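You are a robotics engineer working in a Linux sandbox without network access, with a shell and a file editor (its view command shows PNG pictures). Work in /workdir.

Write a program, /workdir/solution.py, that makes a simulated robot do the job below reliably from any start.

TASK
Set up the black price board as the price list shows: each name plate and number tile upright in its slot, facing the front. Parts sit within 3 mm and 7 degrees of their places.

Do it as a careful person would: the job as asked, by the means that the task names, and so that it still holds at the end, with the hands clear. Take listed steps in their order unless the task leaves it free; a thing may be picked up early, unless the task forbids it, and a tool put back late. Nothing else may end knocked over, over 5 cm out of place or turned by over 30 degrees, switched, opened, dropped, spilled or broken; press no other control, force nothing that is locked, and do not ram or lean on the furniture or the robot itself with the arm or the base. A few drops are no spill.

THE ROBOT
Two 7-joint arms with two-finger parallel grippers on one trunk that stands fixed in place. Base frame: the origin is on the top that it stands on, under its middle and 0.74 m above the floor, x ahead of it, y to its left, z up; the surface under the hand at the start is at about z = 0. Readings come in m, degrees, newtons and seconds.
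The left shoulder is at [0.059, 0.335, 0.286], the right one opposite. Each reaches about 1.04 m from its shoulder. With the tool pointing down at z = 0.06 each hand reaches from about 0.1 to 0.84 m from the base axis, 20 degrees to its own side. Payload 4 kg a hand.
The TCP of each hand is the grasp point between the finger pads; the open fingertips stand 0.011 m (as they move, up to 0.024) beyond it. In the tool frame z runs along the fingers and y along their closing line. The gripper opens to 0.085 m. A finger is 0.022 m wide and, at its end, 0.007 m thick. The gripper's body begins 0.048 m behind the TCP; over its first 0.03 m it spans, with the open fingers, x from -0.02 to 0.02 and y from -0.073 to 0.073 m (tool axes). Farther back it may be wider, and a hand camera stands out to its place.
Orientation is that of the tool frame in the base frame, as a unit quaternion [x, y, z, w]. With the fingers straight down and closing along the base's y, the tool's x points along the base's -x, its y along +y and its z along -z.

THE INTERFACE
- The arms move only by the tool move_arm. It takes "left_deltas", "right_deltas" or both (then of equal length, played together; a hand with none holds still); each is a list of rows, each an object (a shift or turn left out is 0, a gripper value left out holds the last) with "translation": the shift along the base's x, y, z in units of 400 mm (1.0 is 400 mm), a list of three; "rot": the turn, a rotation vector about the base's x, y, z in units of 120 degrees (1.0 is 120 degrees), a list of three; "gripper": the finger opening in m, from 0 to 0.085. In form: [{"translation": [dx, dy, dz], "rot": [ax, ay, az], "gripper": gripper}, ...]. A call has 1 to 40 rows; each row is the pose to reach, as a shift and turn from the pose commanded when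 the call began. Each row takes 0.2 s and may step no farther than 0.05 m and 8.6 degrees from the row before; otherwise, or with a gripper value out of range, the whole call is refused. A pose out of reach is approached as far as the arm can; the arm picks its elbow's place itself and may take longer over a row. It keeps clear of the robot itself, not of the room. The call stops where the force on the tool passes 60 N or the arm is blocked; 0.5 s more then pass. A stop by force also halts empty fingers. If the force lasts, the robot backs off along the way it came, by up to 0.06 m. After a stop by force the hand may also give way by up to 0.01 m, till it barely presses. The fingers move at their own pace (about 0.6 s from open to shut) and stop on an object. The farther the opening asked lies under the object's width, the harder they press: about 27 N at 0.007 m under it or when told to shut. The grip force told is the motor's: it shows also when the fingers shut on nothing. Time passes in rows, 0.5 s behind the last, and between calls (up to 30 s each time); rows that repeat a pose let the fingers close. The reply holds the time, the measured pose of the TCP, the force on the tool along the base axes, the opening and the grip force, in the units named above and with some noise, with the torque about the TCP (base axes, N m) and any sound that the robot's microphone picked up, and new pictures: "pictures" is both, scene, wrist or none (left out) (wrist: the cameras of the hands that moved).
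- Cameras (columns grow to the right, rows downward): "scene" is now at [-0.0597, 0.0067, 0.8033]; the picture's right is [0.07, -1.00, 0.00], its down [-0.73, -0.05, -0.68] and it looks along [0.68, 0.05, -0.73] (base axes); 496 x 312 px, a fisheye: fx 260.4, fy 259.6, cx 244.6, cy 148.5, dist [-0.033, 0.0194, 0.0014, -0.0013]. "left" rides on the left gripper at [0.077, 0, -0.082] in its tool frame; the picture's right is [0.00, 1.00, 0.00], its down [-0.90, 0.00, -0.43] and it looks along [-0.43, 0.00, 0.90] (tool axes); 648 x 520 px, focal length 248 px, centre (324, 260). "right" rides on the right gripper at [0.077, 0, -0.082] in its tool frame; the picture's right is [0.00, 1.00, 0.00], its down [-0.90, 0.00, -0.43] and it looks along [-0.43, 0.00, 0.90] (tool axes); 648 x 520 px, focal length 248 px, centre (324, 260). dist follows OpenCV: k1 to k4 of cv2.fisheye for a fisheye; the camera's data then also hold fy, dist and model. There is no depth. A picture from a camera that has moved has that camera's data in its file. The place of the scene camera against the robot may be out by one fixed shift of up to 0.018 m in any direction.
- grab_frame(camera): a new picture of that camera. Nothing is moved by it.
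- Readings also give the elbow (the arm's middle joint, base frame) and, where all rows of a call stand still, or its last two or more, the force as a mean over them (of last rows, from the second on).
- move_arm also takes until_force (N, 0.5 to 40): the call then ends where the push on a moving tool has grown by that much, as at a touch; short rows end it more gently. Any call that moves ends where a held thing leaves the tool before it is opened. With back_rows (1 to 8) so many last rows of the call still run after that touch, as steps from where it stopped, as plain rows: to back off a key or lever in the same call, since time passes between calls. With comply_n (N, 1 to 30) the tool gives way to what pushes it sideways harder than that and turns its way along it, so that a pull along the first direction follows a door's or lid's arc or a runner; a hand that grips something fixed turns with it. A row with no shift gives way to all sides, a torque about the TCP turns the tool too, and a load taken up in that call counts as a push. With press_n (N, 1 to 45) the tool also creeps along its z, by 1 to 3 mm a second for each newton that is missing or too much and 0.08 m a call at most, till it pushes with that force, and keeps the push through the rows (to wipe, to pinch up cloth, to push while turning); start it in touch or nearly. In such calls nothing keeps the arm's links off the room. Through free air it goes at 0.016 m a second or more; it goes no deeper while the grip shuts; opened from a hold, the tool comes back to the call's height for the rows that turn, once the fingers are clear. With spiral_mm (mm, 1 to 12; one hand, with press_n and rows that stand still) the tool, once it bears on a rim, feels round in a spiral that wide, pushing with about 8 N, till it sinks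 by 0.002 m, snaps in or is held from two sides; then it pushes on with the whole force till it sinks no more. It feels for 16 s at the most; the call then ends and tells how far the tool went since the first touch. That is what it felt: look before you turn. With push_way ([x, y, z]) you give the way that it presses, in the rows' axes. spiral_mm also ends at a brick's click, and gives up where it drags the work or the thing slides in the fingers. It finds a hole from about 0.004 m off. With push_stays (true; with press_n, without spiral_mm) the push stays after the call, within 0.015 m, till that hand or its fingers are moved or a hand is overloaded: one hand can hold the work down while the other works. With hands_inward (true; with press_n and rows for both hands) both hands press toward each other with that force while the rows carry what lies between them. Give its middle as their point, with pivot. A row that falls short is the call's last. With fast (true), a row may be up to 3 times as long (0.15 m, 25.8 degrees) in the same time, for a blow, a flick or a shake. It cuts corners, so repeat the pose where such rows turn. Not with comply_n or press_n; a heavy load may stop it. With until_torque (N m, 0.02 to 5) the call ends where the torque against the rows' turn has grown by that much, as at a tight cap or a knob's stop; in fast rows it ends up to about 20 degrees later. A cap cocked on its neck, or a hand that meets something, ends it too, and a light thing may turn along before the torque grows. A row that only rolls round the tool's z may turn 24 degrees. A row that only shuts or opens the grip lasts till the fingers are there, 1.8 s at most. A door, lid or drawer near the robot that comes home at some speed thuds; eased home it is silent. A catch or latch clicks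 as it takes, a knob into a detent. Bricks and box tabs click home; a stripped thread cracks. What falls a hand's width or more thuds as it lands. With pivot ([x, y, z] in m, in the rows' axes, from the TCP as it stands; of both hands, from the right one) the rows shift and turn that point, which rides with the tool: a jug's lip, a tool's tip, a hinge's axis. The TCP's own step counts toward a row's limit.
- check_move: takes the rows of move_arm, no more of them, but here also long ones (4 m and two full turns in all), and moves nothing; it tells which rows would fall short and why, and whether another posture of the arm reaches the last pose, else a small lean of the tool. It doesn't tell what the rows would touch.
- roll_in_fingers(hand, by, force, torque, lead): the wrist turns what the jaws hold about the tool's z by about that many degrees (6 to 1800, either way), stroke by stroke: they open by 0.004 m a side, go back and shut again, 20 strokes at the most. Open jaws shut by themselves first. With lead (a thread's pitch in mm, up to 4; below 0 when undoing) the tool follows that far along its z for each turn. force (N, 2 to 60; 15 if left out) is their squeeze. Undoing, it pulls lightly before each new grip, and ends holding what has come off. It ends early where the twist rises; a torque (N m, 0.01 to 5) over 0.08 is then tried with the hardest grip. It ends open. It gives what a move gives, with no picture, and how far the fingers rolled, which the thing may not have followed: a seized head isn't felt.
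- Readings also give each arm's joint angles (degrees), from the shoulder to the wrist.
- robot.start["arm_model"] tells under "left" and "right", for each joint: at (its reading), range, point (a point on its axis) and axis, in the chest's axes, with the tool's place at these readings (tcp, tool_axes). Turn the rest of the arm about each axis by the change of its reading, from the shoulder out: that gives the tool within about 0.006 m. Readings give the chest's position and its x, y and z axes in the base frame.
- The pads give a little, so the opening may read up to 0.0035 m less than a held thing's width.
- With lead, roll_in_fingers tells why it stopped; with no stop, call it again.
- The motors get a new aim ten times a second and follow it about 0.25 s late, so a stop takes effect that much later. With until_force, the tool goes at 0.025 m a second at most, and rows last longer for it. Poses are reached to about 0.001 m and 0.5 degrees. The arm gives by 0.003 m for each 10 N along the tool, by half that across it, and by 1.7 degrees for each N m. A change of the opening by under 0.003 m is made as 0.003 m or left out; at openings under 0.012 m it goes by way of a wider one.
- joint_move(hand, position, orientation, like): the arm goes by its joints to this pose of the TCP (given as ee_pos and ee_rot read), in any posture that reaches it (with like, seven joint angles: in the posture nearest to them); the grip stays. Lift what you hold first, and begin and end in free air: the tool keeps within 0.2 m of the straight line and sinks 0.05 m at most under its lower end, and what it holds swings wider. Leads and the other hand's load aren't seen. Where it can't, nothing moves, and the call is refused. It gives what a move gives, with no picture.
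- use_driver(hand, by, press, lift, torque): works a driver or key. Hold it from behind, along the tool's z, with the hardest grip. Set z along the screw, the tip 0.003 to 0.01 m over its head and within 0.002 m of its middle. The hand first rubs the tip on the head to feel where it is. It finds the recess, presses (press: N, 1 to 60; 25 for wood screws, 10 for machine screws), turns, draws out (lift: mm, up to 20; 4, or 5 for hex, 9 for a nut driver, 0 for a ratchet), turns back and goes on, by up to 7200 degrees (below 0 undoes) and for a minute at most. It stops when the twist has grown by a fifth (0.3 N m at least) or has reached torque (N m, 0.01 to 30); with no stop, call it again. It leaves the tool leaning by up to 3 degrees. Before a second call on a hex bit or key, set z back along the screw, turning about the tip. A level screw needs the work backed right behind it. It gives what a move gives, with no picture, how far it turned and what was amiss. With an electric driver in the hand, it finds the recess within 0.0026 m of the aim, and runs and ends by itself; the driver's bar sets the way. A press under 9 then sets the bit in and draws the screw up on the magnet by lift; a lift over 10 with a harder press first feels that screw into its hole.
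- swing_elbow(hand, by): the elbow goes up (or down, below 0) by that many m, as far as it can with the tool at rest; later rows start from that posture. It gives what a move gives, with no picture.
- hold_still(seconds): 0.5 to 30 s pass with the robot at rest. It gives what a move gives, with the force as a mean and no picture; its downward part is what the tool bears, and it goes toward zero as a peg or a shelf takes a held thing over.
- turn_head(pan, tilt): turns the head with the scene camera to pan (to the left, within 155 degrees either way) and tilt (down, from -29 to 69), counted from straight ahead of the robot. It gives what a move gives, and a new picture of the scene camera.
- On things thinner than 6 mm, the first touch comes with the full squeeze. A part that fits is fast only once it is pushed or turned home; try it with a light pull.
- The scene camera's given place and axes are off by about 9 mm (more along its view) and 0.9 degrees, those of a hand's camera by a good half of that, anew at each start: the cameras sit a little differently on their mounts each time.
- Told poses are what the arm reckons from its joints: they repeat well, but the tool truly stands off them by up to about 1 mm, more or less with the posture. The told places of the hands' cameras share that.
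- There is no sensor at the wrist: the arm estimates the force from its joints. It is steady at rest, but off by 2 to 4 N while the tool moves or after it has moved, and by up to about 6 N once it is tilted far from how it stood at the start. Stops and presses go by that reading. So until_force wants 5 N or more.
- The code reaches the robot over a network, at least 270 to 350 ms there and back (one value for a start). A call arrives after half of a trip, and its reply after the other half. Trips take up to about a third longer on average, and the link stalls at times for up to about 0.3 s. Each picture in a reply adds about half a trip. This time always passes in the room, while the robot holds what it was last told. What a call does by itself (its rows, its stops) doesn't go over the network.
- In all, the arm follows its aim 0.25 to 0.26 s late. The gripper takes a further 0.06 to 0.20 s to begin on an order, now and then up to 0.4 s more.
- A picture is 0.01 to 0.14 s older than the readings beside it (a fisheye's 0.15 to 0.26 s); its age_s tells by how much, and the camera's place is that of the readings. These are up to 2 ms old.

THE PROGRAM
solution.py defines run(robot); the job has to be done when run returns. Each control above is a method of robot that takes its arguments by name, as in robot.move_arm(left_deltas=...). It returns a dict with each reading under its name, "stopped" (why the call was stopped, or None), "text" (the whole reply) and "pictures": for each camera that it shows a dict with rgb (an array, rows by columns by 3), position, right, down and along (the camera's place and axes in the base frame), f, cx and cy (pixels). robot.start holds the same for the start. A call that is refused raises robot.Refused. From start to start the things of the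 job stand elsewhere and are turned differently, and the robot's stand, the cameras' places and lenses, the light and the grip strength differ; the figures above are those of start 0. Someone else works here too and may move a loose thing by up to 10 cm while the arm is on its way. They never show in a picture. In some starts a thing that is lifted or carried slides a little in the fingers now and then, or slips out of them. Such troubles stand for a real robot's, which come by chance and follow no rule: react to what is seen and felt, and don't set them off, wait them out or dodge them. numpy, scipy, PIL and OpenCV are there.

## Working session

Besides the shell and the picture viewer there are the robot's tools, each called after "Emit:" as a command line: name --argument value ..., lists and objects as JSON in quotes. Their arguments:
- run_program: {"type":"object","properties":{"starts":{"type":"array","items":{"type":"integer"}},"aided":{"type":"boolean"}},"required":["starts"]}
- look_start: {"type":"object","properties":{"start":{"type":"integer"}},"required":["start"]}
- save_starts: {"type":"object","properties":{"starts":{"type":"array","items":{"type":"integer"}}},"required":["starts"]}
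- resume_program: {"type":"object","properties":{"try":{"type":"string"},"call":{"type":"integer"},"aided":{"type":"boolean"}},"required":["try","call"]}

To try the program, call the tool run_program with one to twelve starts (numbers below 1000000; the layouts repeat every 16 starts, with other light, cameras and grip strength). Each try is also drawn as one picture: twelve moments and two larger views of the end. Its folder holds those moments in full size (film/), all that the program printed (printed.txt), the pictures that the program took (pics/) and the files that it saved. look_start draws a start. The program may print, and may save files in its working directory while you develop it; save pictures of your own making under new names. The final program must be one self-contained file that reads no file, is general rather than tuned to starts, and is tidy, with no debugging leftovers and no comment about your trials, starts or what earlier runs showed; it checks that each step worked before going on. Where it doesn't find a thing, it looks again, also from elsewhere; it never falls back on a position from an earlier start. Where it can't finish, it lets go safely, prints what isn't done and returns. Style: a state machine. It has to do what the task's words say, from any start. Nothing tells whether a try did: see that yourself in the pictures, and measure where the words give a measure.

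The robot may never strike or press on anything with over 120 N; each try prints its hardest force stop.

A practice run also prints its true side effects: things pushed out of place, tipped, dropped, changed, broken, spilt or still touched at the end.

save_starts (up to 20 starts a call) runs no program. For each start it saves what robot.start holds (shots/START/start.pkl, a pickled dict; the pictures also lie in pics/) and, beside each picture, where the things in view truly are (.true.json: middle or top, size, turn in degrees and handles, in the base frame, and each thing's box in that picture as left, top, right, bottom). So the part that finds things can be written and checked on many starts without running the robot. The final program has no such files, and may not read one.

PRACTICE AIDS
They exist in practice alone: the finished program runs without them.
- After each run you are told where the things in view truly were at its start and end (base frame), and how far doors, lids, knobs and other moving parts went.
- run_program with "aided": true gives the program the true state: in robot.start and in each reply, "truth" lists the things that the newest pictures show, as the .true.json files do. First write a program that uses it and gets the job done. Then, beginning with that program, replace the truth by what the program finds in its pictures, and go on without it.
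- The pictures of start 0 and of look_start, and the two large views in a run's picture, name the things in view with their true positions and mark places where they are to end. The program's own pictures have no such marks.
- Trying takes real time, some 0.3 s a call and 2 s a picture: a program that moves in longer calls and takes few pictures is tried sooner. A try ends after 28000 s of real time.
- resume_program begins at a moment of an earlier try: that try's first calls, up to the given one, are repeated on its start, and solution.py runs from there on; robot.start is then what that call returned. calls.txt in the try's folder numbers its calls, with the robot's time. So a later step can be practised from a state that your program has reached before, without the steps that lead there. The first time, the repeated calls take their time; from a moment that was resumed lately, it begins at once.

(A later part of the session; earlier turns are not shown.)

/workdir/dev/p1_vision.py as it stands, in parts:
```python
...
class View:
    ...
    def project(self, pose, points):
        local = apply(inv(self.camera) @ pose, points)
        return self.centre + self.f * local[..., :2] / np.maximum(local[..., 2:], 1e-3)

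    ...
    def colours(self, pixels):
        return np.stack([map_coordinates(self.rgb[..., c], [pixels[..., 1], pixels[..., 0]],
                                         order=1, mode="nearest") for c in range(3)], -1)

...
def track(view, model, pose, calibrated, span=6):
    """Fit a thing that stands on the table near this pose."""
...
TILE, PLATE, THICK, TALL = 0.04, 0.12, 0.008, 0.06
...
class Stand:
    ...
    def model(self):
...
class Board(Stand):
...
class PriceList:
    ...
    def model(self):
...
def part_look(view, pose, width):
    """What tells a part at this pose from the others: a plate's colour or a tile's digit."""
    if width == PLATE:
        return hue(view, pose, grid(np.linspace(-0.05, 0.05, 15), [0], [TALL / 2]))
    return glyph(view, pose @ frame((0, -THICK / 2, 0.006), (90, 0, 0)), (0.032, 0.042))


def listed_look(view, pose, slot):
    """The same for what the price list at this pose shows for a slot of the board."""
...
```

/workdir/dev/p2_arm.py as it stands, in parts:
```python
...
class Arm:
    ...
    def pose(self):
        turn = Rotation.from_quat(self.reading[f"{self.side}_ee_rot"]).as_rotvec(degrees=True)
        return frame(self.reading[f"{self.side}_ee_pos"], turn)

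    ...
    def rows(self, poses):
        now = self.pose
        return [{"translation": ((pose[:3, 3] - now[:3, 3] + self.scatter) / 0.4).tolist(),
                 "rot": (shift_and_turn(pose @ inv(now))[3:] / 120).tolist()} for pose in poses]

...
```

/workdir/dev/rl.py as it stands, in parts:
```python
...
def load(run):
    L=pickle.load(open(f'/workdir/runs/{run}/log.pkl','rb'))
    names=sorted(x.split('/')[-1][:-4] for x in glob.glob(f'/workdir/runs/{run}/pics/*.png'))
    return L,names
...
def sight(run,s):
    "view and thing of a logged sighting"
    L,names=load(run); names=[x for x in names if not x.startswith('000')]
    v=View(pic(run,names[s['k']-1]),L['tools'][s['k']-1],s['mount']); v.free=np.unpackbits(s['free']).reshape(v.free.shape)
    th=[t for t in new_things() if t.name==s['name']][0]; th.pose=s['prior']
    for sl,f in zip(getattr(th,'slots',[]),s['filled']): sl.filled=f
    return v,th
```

```bash
cd /workdir/dev; cat t_plan.py; cat p9_debug.py; cat rl.py; cat rp.py; cat build.sh; cat mont.py; cat t_slide.py; ls ../runs
```

```text
import pickle,json
from sol import *
from t_search import truth
np.set_printoptions(precision=2,suppress=True,linewidth=200)
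def fk(arm,j):
    s=arm.sign; Z=lambda a:frame(turn=(0,0,a)); Y=lambda a:frame(turn=(0,a,0)); T=lambda d:frame((0,0,d))
    return frame(arm.shoulder)@Z(-s*j[0])@Y(j[1])@T(arm.UPPER_ARM)@Y(j[3])@T(arm.FOREARM)@Z(s*j[4])@Y(j[5])@T(arm.HAND)@Z(s*j[6]+180)
class R:
    class Refused(Exception): pass
    def joint_move(s,hand,position,orientation,like):
        arm=[a for a in job.arms if a.side==hand][0]; j0=arm.posture(arm.pose); j0[6]=arm.roll
        path=[fk(arm,j) for j in np.linspace(j0,like,12)]
        assert abs(like[6])<175.5,like
        sink=min(path[0][2,3],path[-1][2,3])-min(p[2,3] for p in path)
        st.append((sink,clearance(apply(np.array(path),arm.outline),job.skyline()).min(),np.abs(like-j0).max(),max(map(arm.strain,path))))
        return s.at(arm,position,orientation,like)
    def at(s,arm,p,q,j): return {f'{arm.side}_ee_pos':p,f'{arm.side}_ee_rot':q,f'{arm.side}_joint angles':list(j),f'{arm.side}_width':0.024,'stopped':None}
def put(arm,pose): arm.reading=r.at(arm,pose[:3,3],Rotation.from_matrix(pose[:3,:3]).as_quat(),arm.posture(pose))
for i in range(16):
    r=R(); r.start=pickle.load(open(f'/workdir/shots/{i}/start.pkl','rb')); T=truth(i); job=Job(r); st=[]
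    for th in job.things: th.pose=T.get(th.name)
    for a in job.arms: a.reaches=lambda t:True
    if job.price_list.pose is None: job.price_list.pose=frame((0.58,0,0),(0,0,-90))
    for a in job.arms: put(a,a.pose); a.rise=lambda h:None
    B=job.board.slots; N=job.number_rack.slots; P=job.plate_rack.slots; line=f'{i:2d}'
    job.queue=[Transfer(s,t) for s,t in[(P[2],B[0]),(P[3],B[4]),(P[0],B[8]),(N[6],B[1]),(N[4],B[2]),(N[0],B[3]),(N[10],B[5]),(N[3],B[6]),(N[7],B[7]),(N[9],B[9]),(N[5],B[10]),(N[11],B[11])]]
    while job.queue:
        job.choose(); tr=job.transfer; s,t=tr.source,tr.target; job.plan_grip(); g=tr.grip; s.filled=False; t.filled=True
        pick,place=tr.tool_at(s),tr.tool_at(t); way=[pick,at_least(pick,CARRY),at_least(place,CARRY),place]
        job.travel(tr.arm,at_least(pick,PASS)); put(tr.arm,way[1]); job.travel(tr.arm,way[2]); put(tr.arm,at_least(place,PASS))
        side=(g@MOUNT)[0,3]>0; lean=np.degrees(np.arcsin(-g[0,2]))*(1 if side else -1)
        line+=f" {tr.arm.side[0]}{'+' if side else '-'}{lean:.0f}/{max(map(tr.arm.strain,way)):.1f}"
    st=np.array(st); print(i,'hops',len(st),'sink %.3f list %.3f time %.0f strain %.1f'%(st[:,0].max(),st[:,1].min(),(st[:,2]/18+1).sum(),st[:,3].max()))


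# ==== DEBUG (development builds only)
import time as _time
np.set_printoptions(precision=2, suppress=True, linewidth=200)
_log = open("debug.txt", "w")
def _say(*a):
    print(*a, file=_log, flush=True)
def _mm(p):
    s = shift_and_turn(p); return np.r_[s[:3] * 1000, s[3:]]
class _Spy:
    def __init__(s, robot):
        s.r, s.start, s.Refused, s.n, s.truth = robot, robot.start, robot.Refused, 0, {}; s.pics = []
    def __getattr__(s, name):
        def call(**kw):
            out = getattr(s.r, name)(**kw); s.n += 1
            side = [h for h in ("left", "right") if h + "_deltas" in kw or kw.get("hand") == h]
            if name == "check_move": _say(f"  #{s.n} check", side, out["text"][:200].replace("\n", " | "))
            elif name == "grab_frame":
                s.pics.append((s.n, kw["camera"], {k: v for k, v in out.items() if k not in ("pictures", "text")})); _say(f"  #{s.n} pic", kw["camera"], len(s.pics)); s.truth = {t["name"]: t for t in out.get("truth", [])}
            else:
                for h in side:
                    _say(f"  #{s.n} t={out['time_s']}", name[:4], h, len(kw.get(h + "_deltas", [])), out[h + "_ee_pos"], "w", out[h + "_width"], "F", out[h + "_contact_force"], "j", np.round(out[h + "_joint angles"]).astype(int), (out["stopped"] or "")[:150], [f"{k}: {v}" for k, v in out.items() if "sound" in k or "heard" in k or "micro" in k] or "")
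            return out
        return call
def _wrap(owner, name, after):
    old = getattr(owner, name) if not isinstance(owner, dict) else owner[name]
    def new(*a, **k):
        out = old(*a, **k); after(out, *a, **k); return out
    if isinstance(owner, dict): owner[name] = new
    else: setattr(owner, name, new)
_G = globals()
_wrap(_G, "track", lambda f, *a, **k: _fits.append(f.quality))
_fits = []
def _after_sight(ok, job, arm, thing):
    t = job.robot.truth.get(thing.name); e = ""
    if t and ok: e = _mm(inv(frame((*t["centre"][:2], 0), (0, 0, t["yaw"]))) @ thing.pose)
    _say("   sight", thing.name, ok, f"q0={_fits[0]:.2f} qmax={max(_fits):.2f} n={len(_fits)}" if _fits else "", np.r_[thing.pose[:2, 3] * 1000, yaw_of(thing.pose)] if ok else "", e); _fits.clear()
_wrap(Job, "sight", _after_sight)
_tools, _sights, _state = [], [], [""]
_wrap(Arm, "look", lambda v, arm: _tools.append(v.tool))
_old_sight = Job.sight
def _sight(job, arm, thing):
    if _tools and arm.view.tool is _tools[-1]:
        _sights.append(dict(k=len(_tools), state=_state[0], name=thing.name, prior=thing.pose, calibrated=arm.calibrated, mount=inv(arm.view.tool) @ arm.view.camera, free=np.packbits(arm.view.free), filled=[s.filled for s in getattr(thing, "slots", [])]))
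    return _old_sight(job, arm, thing)
Job.sight = _sight
_wrap(Job, "part_fit", lambda f, job, view, guess, *a, **k: _say("   part q=%.2f" % f.quality, f.matched.sum(), len(f.marks), _mm(inv(guess) @ f.pose)))
_wrap(_G, "camera_mount", lambda e, S: _say("   mount", _mm(inv(MOUNT) @ e), "resid", np.array([gap(v.tool @ e @ inv(v.camera) @ p, S[-1][0].tool @ e @ inv(S[-1][0].camera) @ S[-1][1]) * (1000, 1) for v, p in S]).ravel()))
_wrap(_G, "linear_sum_assignment", lambda o, m, **k: _say("   chosen", o[1], m[o], "\n   runner", np.array([np.delete(r, c).max() for r, c in zip(m, o[1])])))
_wrap(Arm, "feel_to", lambda ok, arm, goal, **k: _say("      err", (arm.pose - goal)[:3, 3] * 1000, _mm(arm.pose @ inv(goal))[3:]))
_wrap(Arm, "feel_round", lambda o, arm: _say("   SPIRAL", [l for l in arm.reading["text"].split("\n") if "first touch" in l or "stopped" in l]))
_wrap(Job, "plan_grip", lambda o, job: _say("   grip", job.transfer.arm.side, _mm(job.transfer.grip @ DOWN)))
for _s in State:
    if hasattr(Job, _s.name.lower()):
        def _mk(old, s=_s):
            def new(job):
                t = job.transfer; _state[0] = s.name
                _say(s.name, f"cpu={_time.process_time():.0f}", (t.source.row, t.source.x, "->", t.target.row, t.target.x) if t and s.name == "APPROACH" else "")
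                try: return old(job)
                except Exception as e: _say("TROUBLE", s.name, repr(e)[:300]); raise
            return new
        setattr(Job, _s.name.lower(), _mk(getattr(Job, _s.name.lower())))
def run(robot):
    import pickle
    spy = _Spy(robot); job = Job(spy)
    try: job.run()
    finally: pickle.dump(dict(pics=spy.pics, tools=_tools, sights=_sights, mounts={a.side: a.mount for a in job.arms}), open("log.pkl", "wb"))
import pickle
from rp import *
def load(run):
    L=pickle.load(open(f'/workdir/runs/{run}/log.pkl','rb'))
    names=sorted(x.split('/')[-1][:-4] for x in glob.glob(f'/workdir/runs/{run}/pics/*.png'))
    return L,names
def view(run,k,L=None):
    "k-th grab (1-based)"
    L,names=load(run); n,cam,r=L['pics'][k-1]
    names=[x for x in names if not x.startswith('000')]
    if 'tools' in L: tool=L['tools'][k-1]
    else:
        d=pic(run,names[k-1]); C=np.eye(4); C[:3]=np.array([d['right'],d['down'],d['along'],d['position']]).T
        tool=C@inv(MOUNT)
    assert names[k-1].endswith(cam)
    return View(pic(run,names[k-1]),tool,L['mounts'][cam]),r
def true(r,name):
    t=[t for t in r['truth'] if t['name']==name][0]; return frame((*t['centre'][:2],0),(0,0,t['yaw']))
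def sight(run,s):
    "view and thing of a logged sighting"
    L,names=load(run); names=[x for x in names if not x.startswith('000')]
    v=View(pic(run,names[s['k']-1]),L['tools'][s['k']-1],s['mount']); v.free=np.unpackbits(s['free']).reshape(v.free.shape)
    th=[t for t in new_things() if t.name==s['name']][0]; th.pose=s['prior']
    for sl,f in zip(getattr(th,'slots',[]),s['filled']): sl.filled=f
    return v,th
import json,glob,re,sys
from sol import *
from mont import mont
np.set_printoptions(precision=2,suppress=True,linewidth=200)
def mm(p): s=shift_and_turn(p); return np.r_[s[:3]*1000,s[3:]]
def un(six): six=np.array(six,float); return frame(six[:3]/1000,six[3:])
def pic(run,name):
    d=json.load(open(f'/workdir/runs/{run}/pics/{name}.json')); d['rgb']=cv2.imread(f'/workdir/runs/{run}/pics/{name}.png')[...,::-1]; return d
def draw(v,f,z=2):
    im=cv2.resize(v.rgb[...,::-1].astype(np.uint8),None,fx=z,fy=z,interpolation=cv2.INTER_CUBIC)
    for ff in (f if isinstance(f,list) else [f]):
      if len(ff.marks):
        for u,m in zip(v.project(ff.pose,ff.marks[:,:3]),ff.matched): cv2.circle(im,tuple(((u*z+(z-1)/2)*16).astype(int).clip(-9999,99999).tolist()),20,(0,255,0) if m else (0,0,255),-1,cv2.LINE_AA,4)
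    return im
#!/bin/sh
# build.sh [final]
cd /workdir/dev
cat p1_vision.py p2_arm.py p3_job.py > sol.py
if [ "$1" = final ]; then cp sol.py ../solution.py; else cat sol.py p9_debug.py > ../solution.py; fi
python3 -m py_compile ../solution.py && wc -l ../solution.py
import sys,cv2,numpy as np
def mont(files,out,cols=3,scale=1.0):
    ims=[cv2.imread(f) if isinstance(f,str) else f for f in files]
    H=max(i.shape[0] for i in ims); W=max(i.shape[1] for i in ims)
    ims=[cv2.copyMakeBorder(i,0,H-i.shape[0],0,W-i.shape[1],cv2.BORDER_CONSTANT) for i in ims]
    while len(ims)%cols: ims.append(ims[0]*0)
    m=np.vstack([np.hstack(ims[i:i+cols]) for i in range(0,len(ims),cols)])
    if scale!=1: m=cv2.resize(m,None,fx=scale,fy=scale,interpolation=cv2.INTER_AREA if scale<1 else cv2.INTER_CUBIC)
    cv2.imwrite(out,m)
if __name__=='__main__':
    mont(sys.argv[3:],'/workdir/dev/m.png',int(sys.argv[1]),float(sys.argv[2]))
from rl import *
import os
shown=False
for d in sorted(glob.glob('/workdir/runs/01[23]_start*')):
    run=os.path.basename(d); L,_=load(run); line=[]
    for s in L['sights']:
        if s['state'] not in('AIM','CARRY'): continue
        n,cam,r=L['pics'][s['k']-1]; tool=L['tools'][s['k']-1]
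        c=[t for t in r['truth'] if ('tile' in t['name'] or 'name plate' in t['name']) and norm(np.subtract(t['centre'],tool[:3,3]))<0.05]
        if not c: continue
        t=c[0]
        if not shown: print(t); shown=True
        loc=np.subtract(t['centre'],tool[:3,3])*1000; ax=frame(turn=(0,0,t['yaw']))[:3,:3]; loc=loc@ax
        lean=np.degrees(np.arccos(-tool[2,2]))
        if abs(loc[2]+20+12*np.cos(np.radians(lean)))>1.8 or abs(abs(loc[0])-12*np.sin(np.radians(lean)))>1.8: line.append(f"k{s['k']}{s['state'][0]} {t['name'].split()[1]} lean{lean:.0f} x{loc[0]:.1f} z{loc[2]:.1f} {[ (k,v) for k,v in t.items() if k not in ('name','centre','yaw','size','box','handles')] or ''}")
    print(run,' | '.join(line)[:900])
002_start11
003_start0
004_start0
005_start10
005_start4
005_start5
006_start0
007_start0
008_start0
009_start0
009_start10
009_start11
009_start4
010_start0
010_start10
010_start11
010_start4
011_start4
012_start0
012_start10
012_start11
012_start4
013_start1
013_start12
013_start13
013_start14
013_start15
013_start2
013_start3
013_start5
013_start6
013_start7
013_start8
013_start9
```

```bash
cd /workdir/dev; sed -i 's/j0\[6\]=arm.roll/j0[6]=arm.reading[f"{arm.side}_joint angles"][6]/' t_plan.py; ./build.sh; nproc; free -g; time python3 t_plan.py
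```

```text
1222 ../solution.py
2
               total        used        free      shared  buff/cache   available
Mem:               3           0           3           0           0           3
Swap:              0           0           0
0 hops 40 sink 0.001 list 0.013 time 176 strain 0.9
1 hops 54 sink 0.000 list 0.014 time 257 strain 1.2
2 hops 45 sink 0.006 list 0.009 time 189 strain 1.0
3 hops 50 sink 0.004 list 0.011 time 223 strain 0.8
4 hops 40 sink 0.007 list 0.006 time 198 strain 0.8
5 hops 38 sink 0.001 list 0.006 time 158 strain 0.4
6 hops 47 sink 0.006 list 0.008 time 213 strain 1.3
7 hops 43 sink 0.005 list 0.008 time 206 strain 0.9
8 hops 57 sink 0.000 list 0.014 time 262 strain 0.6
9 hops 46 sink 0.001 list 0.011 time 195 strain 0.9
10 hops 53 sink 0.010 list 0.012 time 249 strain 1.2
11 hops 36 sink 0.000 list 0.013 time 227 strain 1.2
12 hops 44 sink 0.002 list 0.013 time 213 strain 1.1
13 hops 36 sink 0.001 list 0.012 time 142 strain 1.0
14 hops 45 sink 0.000 list 0.014 time 198 strain 1.3
15 hops 36 sink 0.004 list 0.009 time 144 strain 0.9
real	0m20.567s
user	0m20.396s
sys	0m0.160s
```

```bash
cd /workdir/dev; python3 t_slide.py 2>&1 | cut -c1-700
```

```text
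/workdir/dev/t_slide.py:14: RuntimeWarning: invalid value encountered in arccos
  lean=np.degrees(np.arccos(-tool[2,2]))
{'name': 'feta name plate', 'centre': [0.294, 0.03, 0.198], 'size': [0.12, 0.008, 0.06], 'yaw': -93.0, 'tilt': 0, 'foot_top_z': [0.168, 0.228]}
012_start0 
012_start10 k27C name lean24 x-5.9 z-35.9 [('tilt', 1), ('foot_top_z', [0.163, 0.225])] | k28A name lean24 x-6.5 z-35.9 [('tilt', 1), ('foot_top_z', [0.089, 0.151])]
012_start11 
012_start4 
013_start1 
013_start12 
013_start13 k21C name lean0 x-0.8 z-39.1 [('tilt', 0), ('foot_top_z', [0.161, 0.221])] | k22A name lean1 x-0.6 z-38.7 [('tilt', 1), ('foot_top_z', [0.058, 0.118])] | k26C name lean16 x-2.5 z-35.7 [('tilt', 1), ('foot_top_z', [0.164, 0.225])] | k27A name lean16 x-2.9 z-40.1 [('tilt', 1), ('foot_top_z', [0.086, 0.148])] | k41C zero lean0 x-0.4 z-35.3 [('tilt', 1), ('foot_top_z', [0.165, 0.225])] | k42A zero lean1 x-0.4 z-35.4 [('tilt', 1), ('foot_top_z', [0.033, 0.093])] | k57A five lean8 x0.5 z-30.0 [('tilt', 1), ('foot_top_z', [0.065, 0.126])] | k70C nine lean8 x1.6 z-35.9 [('tilt', 1), ('foot_top_z', [0.164, 0.225])] | k71A nine lean8 x1.1 z-35.7 [('tilt', 2), ('foot_top_z', [0.09, 0.151])]
013_start14 
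013_start15 
013_start2 
013_start3 k63C five lean1 x0.1 z-36.7 [('tilt', 0), ('foot_top_z', [0.163, 0.223])] | k64A five lean1 x0.4 z-36.6 [('tilt', 0), ('foot_top_z', [0.061, 0.121])] | k68C seven lean0 x-0.6 z-34.9 [('tilt', 1), ('foot_top_z', [0.164, 0.225])] | k69A seven lean0 x0.2 z-34.5 [('tilt', 0), ('foot_top_z', [0.092, 0.152])] | k75C four lean8 x-2.7 z-34.4 [('tilt', 0), ('foot_top_z', [0.165, 0.225])] | k76A four lean8 x-2.2 z-35.0 [('tilt', 0), ('foot_top_z', [0.092, 0.152])]
013_start5 
013_start6 k43C zero lean1 x-2.8 z-43.9 [('tilt', 1), ('foot_top_z', [0.155, 0.216])] | k44A zero lean0 x-2.9 z-44.2 [('tilt', 1), ('foot_top_z', [0.084, 0.145])] | k58C two lean8 x3.5 z-30.8 [('tilt', 0), ('foot_top_z', [0.169, 0.229])] | k60C two lean8 x3.7 z-35.3 [('tilt', 0), ('foot_top_z', [0.165, 0.225])] | k62C two lean8 x3.5 z-35.4 [('tilt', 0), ('foot_top_z', [0.165, 0.225])] | k63A two lean8 x3.6 z-34.9 [('tilt', 1), ('foot_top_z', [0.062, 0.123])] | k77C four lean0 x-0.6 z-35.0 [('tilt', 0), ('foot_top_z', [0.165, 0.225])] | k78A four lean0 x-0.8 z-35.0 [('tilt', 0), ('foot_top_z', [0.094, 0.154])] | k82C nine lean0 x-0.5 z-34.6 [('tilt', 1), ('foot_top_z', [0.165, 0.225])] | k83A
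013_start7 
013_start8 
013_start9 k26C name lean24 x-4.5 z-35.6 [('tilt', 1), ('foot_top_z', [0.163, 0.225])] | k27A name lean24 x-4.7 z-35.9 [('tilt', 1), ('foot_top_z', [0.089, 0.151])] | k36C three lean0 x-1.8 z-35.0 [('tilt', 0), ('foot_top_z', [0.164, 0.225])] | k37A three lean1 x-1.4 z-35.6 [('tilt', 0), ('foot_top_z', [0.032, 0.092])] | k72A nine lean8 x1.3 z-36.6 [('tilt', 2), ('foot_top_z', [0.09, 0.151])]
```

```bash
cd /workdir/runs; grep -n -A3 'chosen' 013_start14/debug.txt | cut -c1-200 | head -40; grep -h -A1 'chosen' 01[23]_start*/debug.txt | cut -c1-140 | head -80
```

```text
78:   chosen [2 3 0] [1. 1. 1.] 
79-   runner [0.76 0.91 0.78]
80-  #55 t=127.2 join left 0 [0.2743, -0.2266, 0.2423] w 0.0237 F [-1.8, -0.9, -1.5] j [75 35  0 73 15 63 49]  
81-  #56 t=128.9 join left 0 [0.2673, -0.1479, 0.2535] w 0.0237 F [-3.0, -1.5, -0.6] j [71 23 -1 90 11 55 44]  
--
97:   chosen [ 6  4  0 10  3  7  9  5 11] [0.85 0.67 0.94 0.93 0.85 0.96 0.94 0.96 0.92] 
98-   runner [0.89 0.67 0.84 0.8  0.56 0.92 0.23 0.47 0.79]
99-  #71 t=160.1 join right 0 [0.2392, 0.1388, 0.2815] w 0.024 F [-0.5, 1.5, -0.5] j [ 82  16   0 100  30  49  80]  
100-  #72 t=161.9 join right 0 [0.2333, 0.0225, 0.2931] w 0.024 F [-2.8, 2.5, 0.1] j [ 74  -1   2 116  16  45  69]  
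--
112:   chosen [ 7  4  0 10  3  6  9  5 11] [0.93 0.95 0.94 0.97 0.85 0.97 0.98 0.96 0.92] 
113-   runner [0.9  0.67 0.84 0.8  0.6  0.97 0.38 0.47 0.79]
114-  #83 t=198.7 join left 0 [0.2184, 0.3044, 0.2361] w 0.0237 F [-1.6, -2.0, -0.7] j [ 33 -15   0 134  14  65 115]  
115-  #84 t=201.3 join left 0 [0.2811, 0.2143, 0.2643] w 0.0237 F [-2.7, -0.4, -0.6] j [ 58   0  -7 124  32  71  85]  
--
118:   chosen [ 7  4  0 10  3  6  9  5 11] [0.93 0.95 0.94 0.97 0.85 0.97 0.98 0.96 0.93] 
119-   runner [0.9  0.67 0.84 0.8  0.61 0.97 0.38 0.47 0.79]
120-  #86 t=203.6 join left 0 [0.273, 0.255, 0.2731] w 0.0237 F [-3.2, -2.3, -1.5] j [ 59 -13  -1 132  32  67  78]  
121-  #87 t=205.2 join left 0 [0.2661, 0.2956, 0.2824] w 0.0237 F [-0.9, -3.1, -2.1] j [ 46 -26   0 135  27  63  70]  
--
136:   chosen [ 7  4  0 10  3  6  9  5 11] [0.93 0.95 0.94 0.97 0.85 0.97 0.98 0.96 0.93] 
137-   runner [0.9  0.67 0.85 0.8  0.61 0.97 0.46 0.47 0.79]
138-  #101 t=235.9 join right 0 [0.1587, 0.2195, 0.2179] w 0.024 F [-2.5, 1.5, -1.4] j [ 86  31  -1  84  15  56 -56]  
139-  #102 t=238.4 join right 0 [0.1712, 0.2257, 0.2273] w 0.024 F [-1.7, 2.0, -1.5] j [ 80  36  -1  72   5  69 -29]  
--
145:   chosen [ 7  4  0 10  3  6  9  5 11] [0.93 0.95 0.94 0.97 0.85 0.97 0.98 0.97 0.93] 
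146-   runner [0.91 0.67 0.85 0.8  0.61 0.97 0.46 0.47 0.79]
147-TROUBLE READ Trouble('the parts in the number rack cannot be matched with the list')
148-READ cpu=11 
--
166:   chosen [2 3 0] [1. 1. 1.] 
167-   runner [0.75 0.91 0.78]
168-  #122 t=284.4 join left 0 [0.2711, -0.2278, 0.2424] w 0.0237 F [-1.0, -2.5, 0.1] j [76 34  1 73 14 62 49]  
169-  #123 t=286.5 join left 0 [0.2613, -0.1093, 0.258] w 0.0237 F [-1.0, -2.1, 0.1] j [69 17  0 97  7 52 42]  
--
184:   chosen [ 7  4  0 10  3  6  9  5 11] [0.91 0.88 0.95 0.94 0.74 0.91 0.94 0.96 0.9 ] 
185-   runner [0.91 0.66 0.83 0.79 0.56 0.9  0.22 0.44 0.78]
186-  #137 t=316.8 join right 0 [0.2361, 0.0626, 0.2893] w 0.024 F [-2.1, 2.6, -0.6] j [ 76   4  -1 112  22  45  73]  
187-  #138 t=318.8 join right 0 [0.2304, -0.055, 0.3013] w 0.024 F [-1.3, 2.4, -1.5] j [ 60 -12   0 122   4  48  62]  
--
   chosen [2 3 0] [1.   0.97 1.  ] 
   runner [0.78 0.91 0.77]
--
   chosen [ 7  4  0 10  3  6  9  5 11] [0.96 0.96 0.98 0.96 0.94 0.97 0.98 0.97 0.98] 
   runner [0.95 0.7  0.85 0.79 0.64 0.98 0.32 0.42 0.81]
--
   chosen [2 3 0] [1. 1. 1.] 
   runner [0.77 0.9  0.79]
--
   chosen [ 6  4  0 10  3  7  9  5 11] [0.87 0.84 0.92 0.91 0.76 0.83 0.92 0.94 0.94] 
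   runner [0.83 0.65 0.85 0.79 0.55 0.87 0.22 0.39 0.77]
--
   chosen [ 7  4  0 10  3  6  9  5 11] [0.94 0.92 0.95 0.97 0.81 0.94 0.98 0.97 0.97] 
   runner [0.93 0.7  0.85 0.8  0.62 0.95 0.3  0.39 0.78]
--
   chosen [ 7  4  0 10  3  6  9  5 11] [0.94 0.92 0.95 0.97 0.86 0.94 0.98 0.97 0.97] 
   runner [0.93 0.7  0.85 0.8  0.62 0.95 0.3  0.43 0.78]
--
   chosen [2 3 0] [1. 1. 1.] 
   runner [0.77 0.91 0.78]
--
   chosen [ 6  4  0 10  3  7  9  5 11] [0.97 0.94 0.97 0.97 0.92 0.96 0.99 0.97 0.97] 
   runner [0.95 0.69 0.84 0.79 0.62 0.97 0.31 0.43 0.81]
--
   chosen [2 3 0] [1. 1. 1.] 
   runner [0.76 0.91 0.79]
--
   chosen [ 7  4  8 10  3  6  9  5 11] [0.91 0.92 0.8  0.96 0.84 0.93 0.95 0.97 0.92] 
   runner [0.96 0.68 0.85 0.81 0.56 0.87 0.59 0.39 0.66]
--
   chosen [ 6  4  0 10  3  7  9  5 11] [0.96 0.95 0.97 0.97 0.84 0.94 0.98 0.97 0.96] 
   runner [0.96 0.71 0.85 0.81 0.59 0.93 0.59 0.42 0.79]
--
   chosen [ 6  4  0 10  3  7  9  5 11] [0.96 0.95 0.97 0.97 0.84 0.94 0.98 0.97 0.96] 
   runner [0.96 0.71 0.85 0.81 0.59 0.93 0.59 0.46 0.79]
--
   chosen [ 6  4  0 10  3  7  9  5 11] [0.96 0.95 0.97 0.97 0.84 0.94 0.98 0.97 0.96] 
   runner [0.96 0.71 0.85 0.81 0.59 0.93 0.59 0.47 0.79]
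--
   chosen [ 6  4  0 10  3  7  9  5 11] [0.96 0.96 0.98 0.97 0.9  0.94 0.98 0.97 0.96] 
   runner [0.96 0.71 0.85 0.81 0.61 0.93 0.59 0.47 0.8 ]
--
   chosen [2 3 0] [1. 1. 1.] 
   runner [0.76 0.91 0.78]
--
   chosen [2 3 0] [1. 1. 1.] 
   runner [0.76 0.91 0.79]
--
   chosen [2 3 0] [1. 1. 1.] 
   runner [0.76 0.91 0.78]
--
   chosen [2 3 0] [1. 1. 1.] 
   runner [0.75 0.91 0.77]
--
   chosen [2 3 0] [1. 1. 1.] 
   runner [0.76 0.91 0.78]
--
   chosen [2 3 0] [1. 1. 1.] 
   runner [0.78 0.91 0.77]
--
   chosen [2 3 0] [1. 1. 1.] 
   runner [0.76 0.91 0.75]
--
   chosen [2 3 0] [1. 1. 1.] 
   runner [0.76 0.91 0.79]
--
   chosen [ 6  4  0 10  3  7  9  5 11] [0.93 0.95 0.97 0.97 0.9  0.93 0.98 0.96 0.96] 
   runner [0.92 0.71 0.84 0.8  0.62 0.95 0.27 0.41 0.8 ]
--
   chosen [2 3 0] [1. 1. 1.] 
   runner [0.77 0.9  0.78]
--
   chosen [ 6  4  0 10  3  7  9  5 11] [0.96 0.9  0.97 0.93 0.87 0.94 0.96 0.97 0.94] 
   runner [0.93 0.67 0.85 0.81 0.59 0.96 0.27 0.42 0.8 ]
--
   chosen [2 3 0] [1. 1. 1.] 
   runner [0.76 0.91 0.78]
--
   chosen [ 6  4  0 10  3  7  9  5 11] [0.85 0.67 0.94 0.93 0.85 0.96 0.94 0.96 0.92] 
   runner [0.89 0.67 0.84 0.8  0.56 0.92 0.23 0.47 0.79]
```

```bash
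cd /workdir/dev; cat > t_gl.py <<'E'
from rl import *
def glyphs(run):
    L,_=load(run); rows=[]
    for s in L['sights']:
        if s['state']!='READ' or s['name'] not in('price list','number rack'): continue
        v,th=sight(run,s); f=track(v,th.model(),s['prior'],True)
        if s['name']=='price list':
            b=Board(); G=[listed_look(v,f.pose,sl) for sl in b.slots if sl.width==TILE]
        else: G=[part_look(v,f.pose@sl.seat,TILE) for sl in th.slots]
        G=G+[np.zeros(432)]*(12-len(G))
        rows.append(np.hstack([(g.reshape(24,18)*900+100).clip(0,255) for g in G]))
    return np.vstack(rows[:5])
im=np.vstack([glyphs(r) for r in ('013_start14','013_start13')]).astype(np.uint8)
cv2.imwrite('m.png',cv2.resize(im,None,fx=5,fy=5,interpolation=cv2.INTER_NEAREST))
E
python3 t_gl.py
```

```text
(no output)
```

View /workdir/dev/m.png

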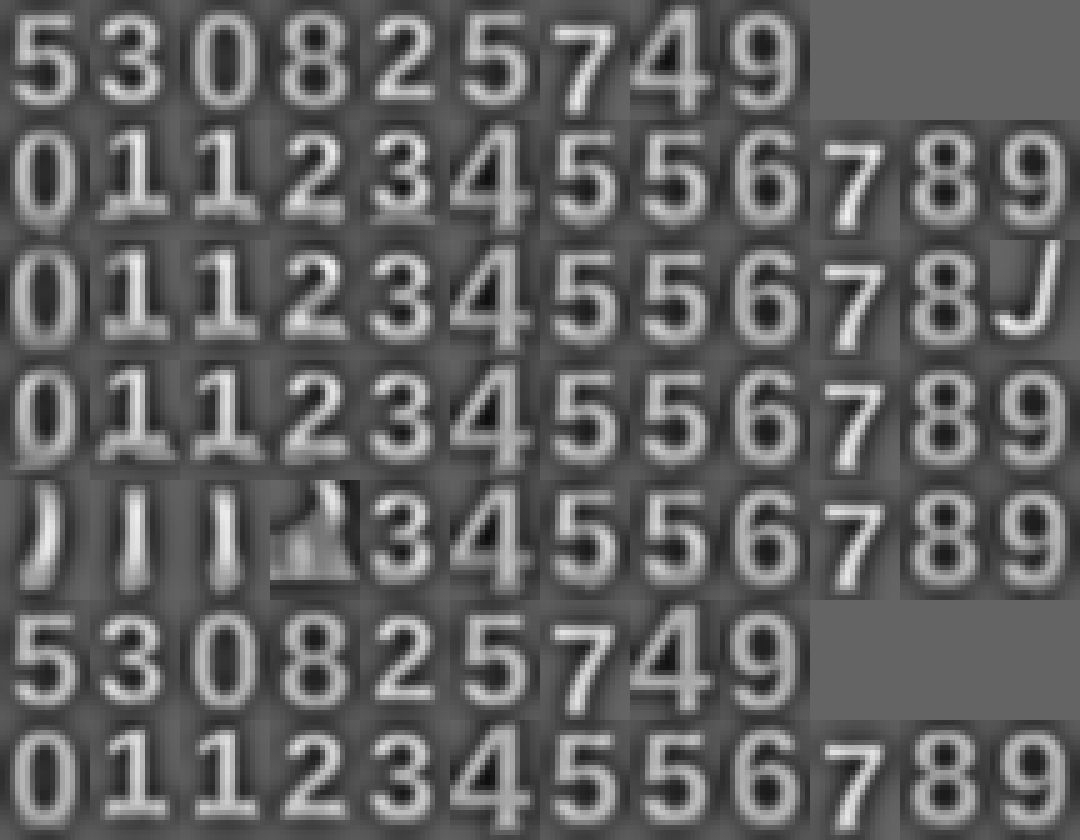

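```bash
cd /workdir/dev; cat > t_gl2.py <<'E'
from rl import *
def glyphs(run):
    L,_=load(run); rows=[]
    for s in L['sights']:
        if s['state']!='READ' or s['name'] not in('number rack',): continue
        v,th=sight(run,s); f=track(v,th.model(),s['prior'],True)
        x,z=np.meshgrid(np.linspace(-.024,.024,48),np.linspace(.034,-.026,60))
        P=np.stack([x,x*0-.004,z],-1).reshape(-1,3)
        rows.append(np.hstack([v.colours(v.project(f.pose@sl.seat,P)).reshape(60,48,3)[...,::-1] for sl in th.slots]))
    return np.vstack(rows[:4])
im=np.vstack([glyphs(r) for r in ('013_start14','013_start13')]).astype(np.uint8)
cv2.imwrite('m.png',cv2.resize(im,None,fx=2.5,fy=2.5,interpolation=cv2.INTER_CUBIC))
E
python3 t_gl2.py
```

```text
(no output)
```

View /workdir/dev/m.png

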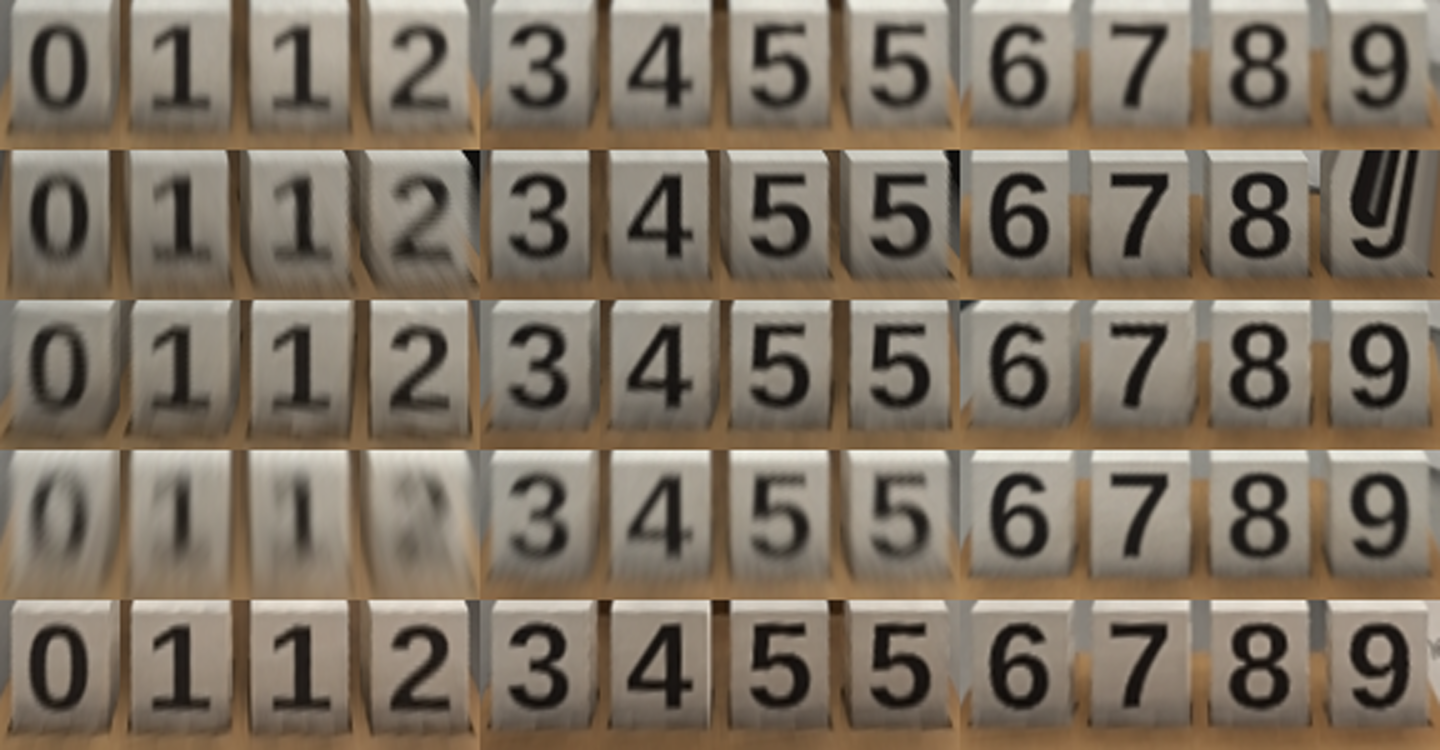

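```bash
cd /workdir/runs; for r in 012_start10 013_start5 013_start6; do echo == $r; grep -n -B7 -A3 'left the tool' $r/debug.txt | cut -c1-230; done; ls 013_start5 013_start5/film; cat 013_start5/printed.txt | head
```

```text
== 012_start10
145-  #101 t=244.6 move right 5 [0.2787, -0.446, 0.2304] w 0.008 F [-0.2, -0.8, -1.7] j [-34   1   2 122  -8  62 -50]  
146-  #102 t=247.8 join right 0 [0.2633, -0.2558, 0.2298] w 0.008 F [0.0, -1.2, -0.2] j [  6  -9  -2 130 -10  57 -95]  
147-  #103 t=251.1 join right 0 [0.248, -0.0669, 0.2301] w 0.008 F [0.9, -1.2, -1.4] j [  47    3   -3  119   -6   51 -140]  
148-  #104 pic right 19
149-   sight price board True q0=0.94 qmax=0.94 n=1 [ 299.96 -165.48  -93.52] [ 0.48 -0.01 -0.16 -0.16  0.    0.48]
150-AIM cpu=9 
151-  #105 t=252.5 move right 1 [0.2319, -0.0656, 0.2302] w 0.008 F [-0.6, -1.2, -1.0] j [  49    2   -4  120   -5   51 -143]  
152:  #106 t=255.2 move right 27 [0.2325, -0.0652, 0.1803] w 0.0 F [1.6, -0.5, -1.0] j [  49    7   -4  126   -6   40 -143] stopped in row 11 (right hand): the held thing left the tool; the commanded pose is now the measured one [
153-      err [ 0.24 -0.02 81.62] [-0.19 -0.05 -0.33]
154-TROUBLE AIM Trouble('the part met something above its slot')
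155-  #107 t=257.2 move right 3 [0.2323, -0.0653, 0.1801] w 0.0241 F [1.5, -0.5, -1.0] j [  49    7   -4  126   -6   40 -143]  
== 013_start5
136-   sight plate rack True q0=0.83 qmax=0.83 n=1 [ 209.98 -154.82  -87.05] [-0.18 -0.01 -0.28 -0.01 -0.07 -0.05]
137-  #95 t=215.8 move right 7 [0.2358, -0.1519, 0.124] w 0.0239 F [-0.9, 0.6, 1.0] j [ 49  15  -3 131   9  40  34]  
138-      err [-0.08 -0.23  0.4 ] [-0.13  0.27 -0.04]
139-  #96 t=217.7 move right 3 [0.2357, -0.1519, 0.1242] w 0.008 F [-1.0, 0.2, 0.4] j [ 49  15  -3 131   9  40  34]  
140-  #97 t=219.3 move right 4 [0.2359, -0.1519, 0.1423] w 0.008 F [-0.9, 0.6, 0.7] j [ 49  12  -3 130   8  44  35]  
141-CARRY cpu=13 
142-  #98 t=221.1 move right 5 [0.2359, -0.1524, 0.2309] w 0.008 F [0.2, 0.6, 0.5] j [ 47   2  -4 120   6  64  38]  
143:  #99 t=224.0 join right 0 [0.2185, 0.0732, 0.2299] w 0.0 F [-0.3, -0.3, 1.1] j [69 26 -2 87  4 74 23] stopped (right hand): the held thing left the tool; the commanded pose is now the measured one ['heard: thud']
144-  #100 t=226.6 join right 0 [0.2077, 0.2227, 0.2294] w 0.0 F [-1.1, -0.4, 1.4] j [75 46 -1 51  2 91 13]  
145-TROUBLE CARRY Trouble('the part has slipped out of the fingers')
146-  #101 t=228.4 move right 3 [0.2073, 0.2235, 0.2297] w 0.0239 F [-0.3, 0.6, 1.7] j [75 46 -1 51  2 91 13]  
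== 013_start6
182-  #121 t=265.1 move right 6 [0.2313, -0.4975, 0.1495] w 0.024 F [-1.0, 0.8, 3.1] j [-47  11   1 130  -3  47 -15]  
183-      err [ 0.06  0.15 -0.38] [-0.11  0.12 -0.42]
184-  #122 t=266.8 move right 3 [0.2312, -0.4974, 0.1497] w 0.0081 F [-1.4, 1.0, 3.6] j [-47  11   1 130  -3  47 -15]  
185-  #123 t=268.4 move right 4 [0.2315, -0.4976, 0.168] w 0.0081 F [-2.0, 1.7, -1.3] j [-46   9   1 128  -3  51 -16]  
186-CARRY cpu=15 
187-  #124 t=270.0 move right 4 [0.2314, -0.4974, 0.2303] w 0.0081 F [-1.7, -0.4, -0.5] j [-46   2   2 121  -2  65 -16]  
188-  #125 t=273.2 join right 0 [0.274, -0.3169, 0.2304] w 0.0081 F [0.2, -0.4, 1.4] j [-12  -5  -4 128  -9  61 -61]  
189:  #126 t=277.0 join right 0 [0.3264, -0.111, 0.231] w 0.0 F [-0.7, 2.8, 1.4] j [  32    7   -1  114   -8   54 -116] stopped (right hand): the held thing left the tool; the commanded pose is now the measured one 
190-TROUBLE CARRY Trouble('the right hand did not get where it should')
191-  #127 t=278.8 move right 3 [0.3265, -0.1113, 0.231] w 0.024 F [-0.7, 2.8, 1.5] j [  32    7   -1  114   -8   54 -116]  
192-CHOOSE cpu=15 
013_start5:
calls.txt
debug.txt
film
film.png
log.pkl
pics
printed.txt
solution.py

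013_start5/film:
00_0s.png
01_34s.png
02_73s.png
03_94s.png
04_121s.png
05_175s.png
06_219s.png
07_307s.png
08_384s.png
09_481s.png
10_658s.png
11_726s.png
CARRY: the part has slipped out of the fingers
[0.57 0.9  0.89 0.91 1.   0.54 0.32 0.93 1.   0.96 0.94 0.94]
```

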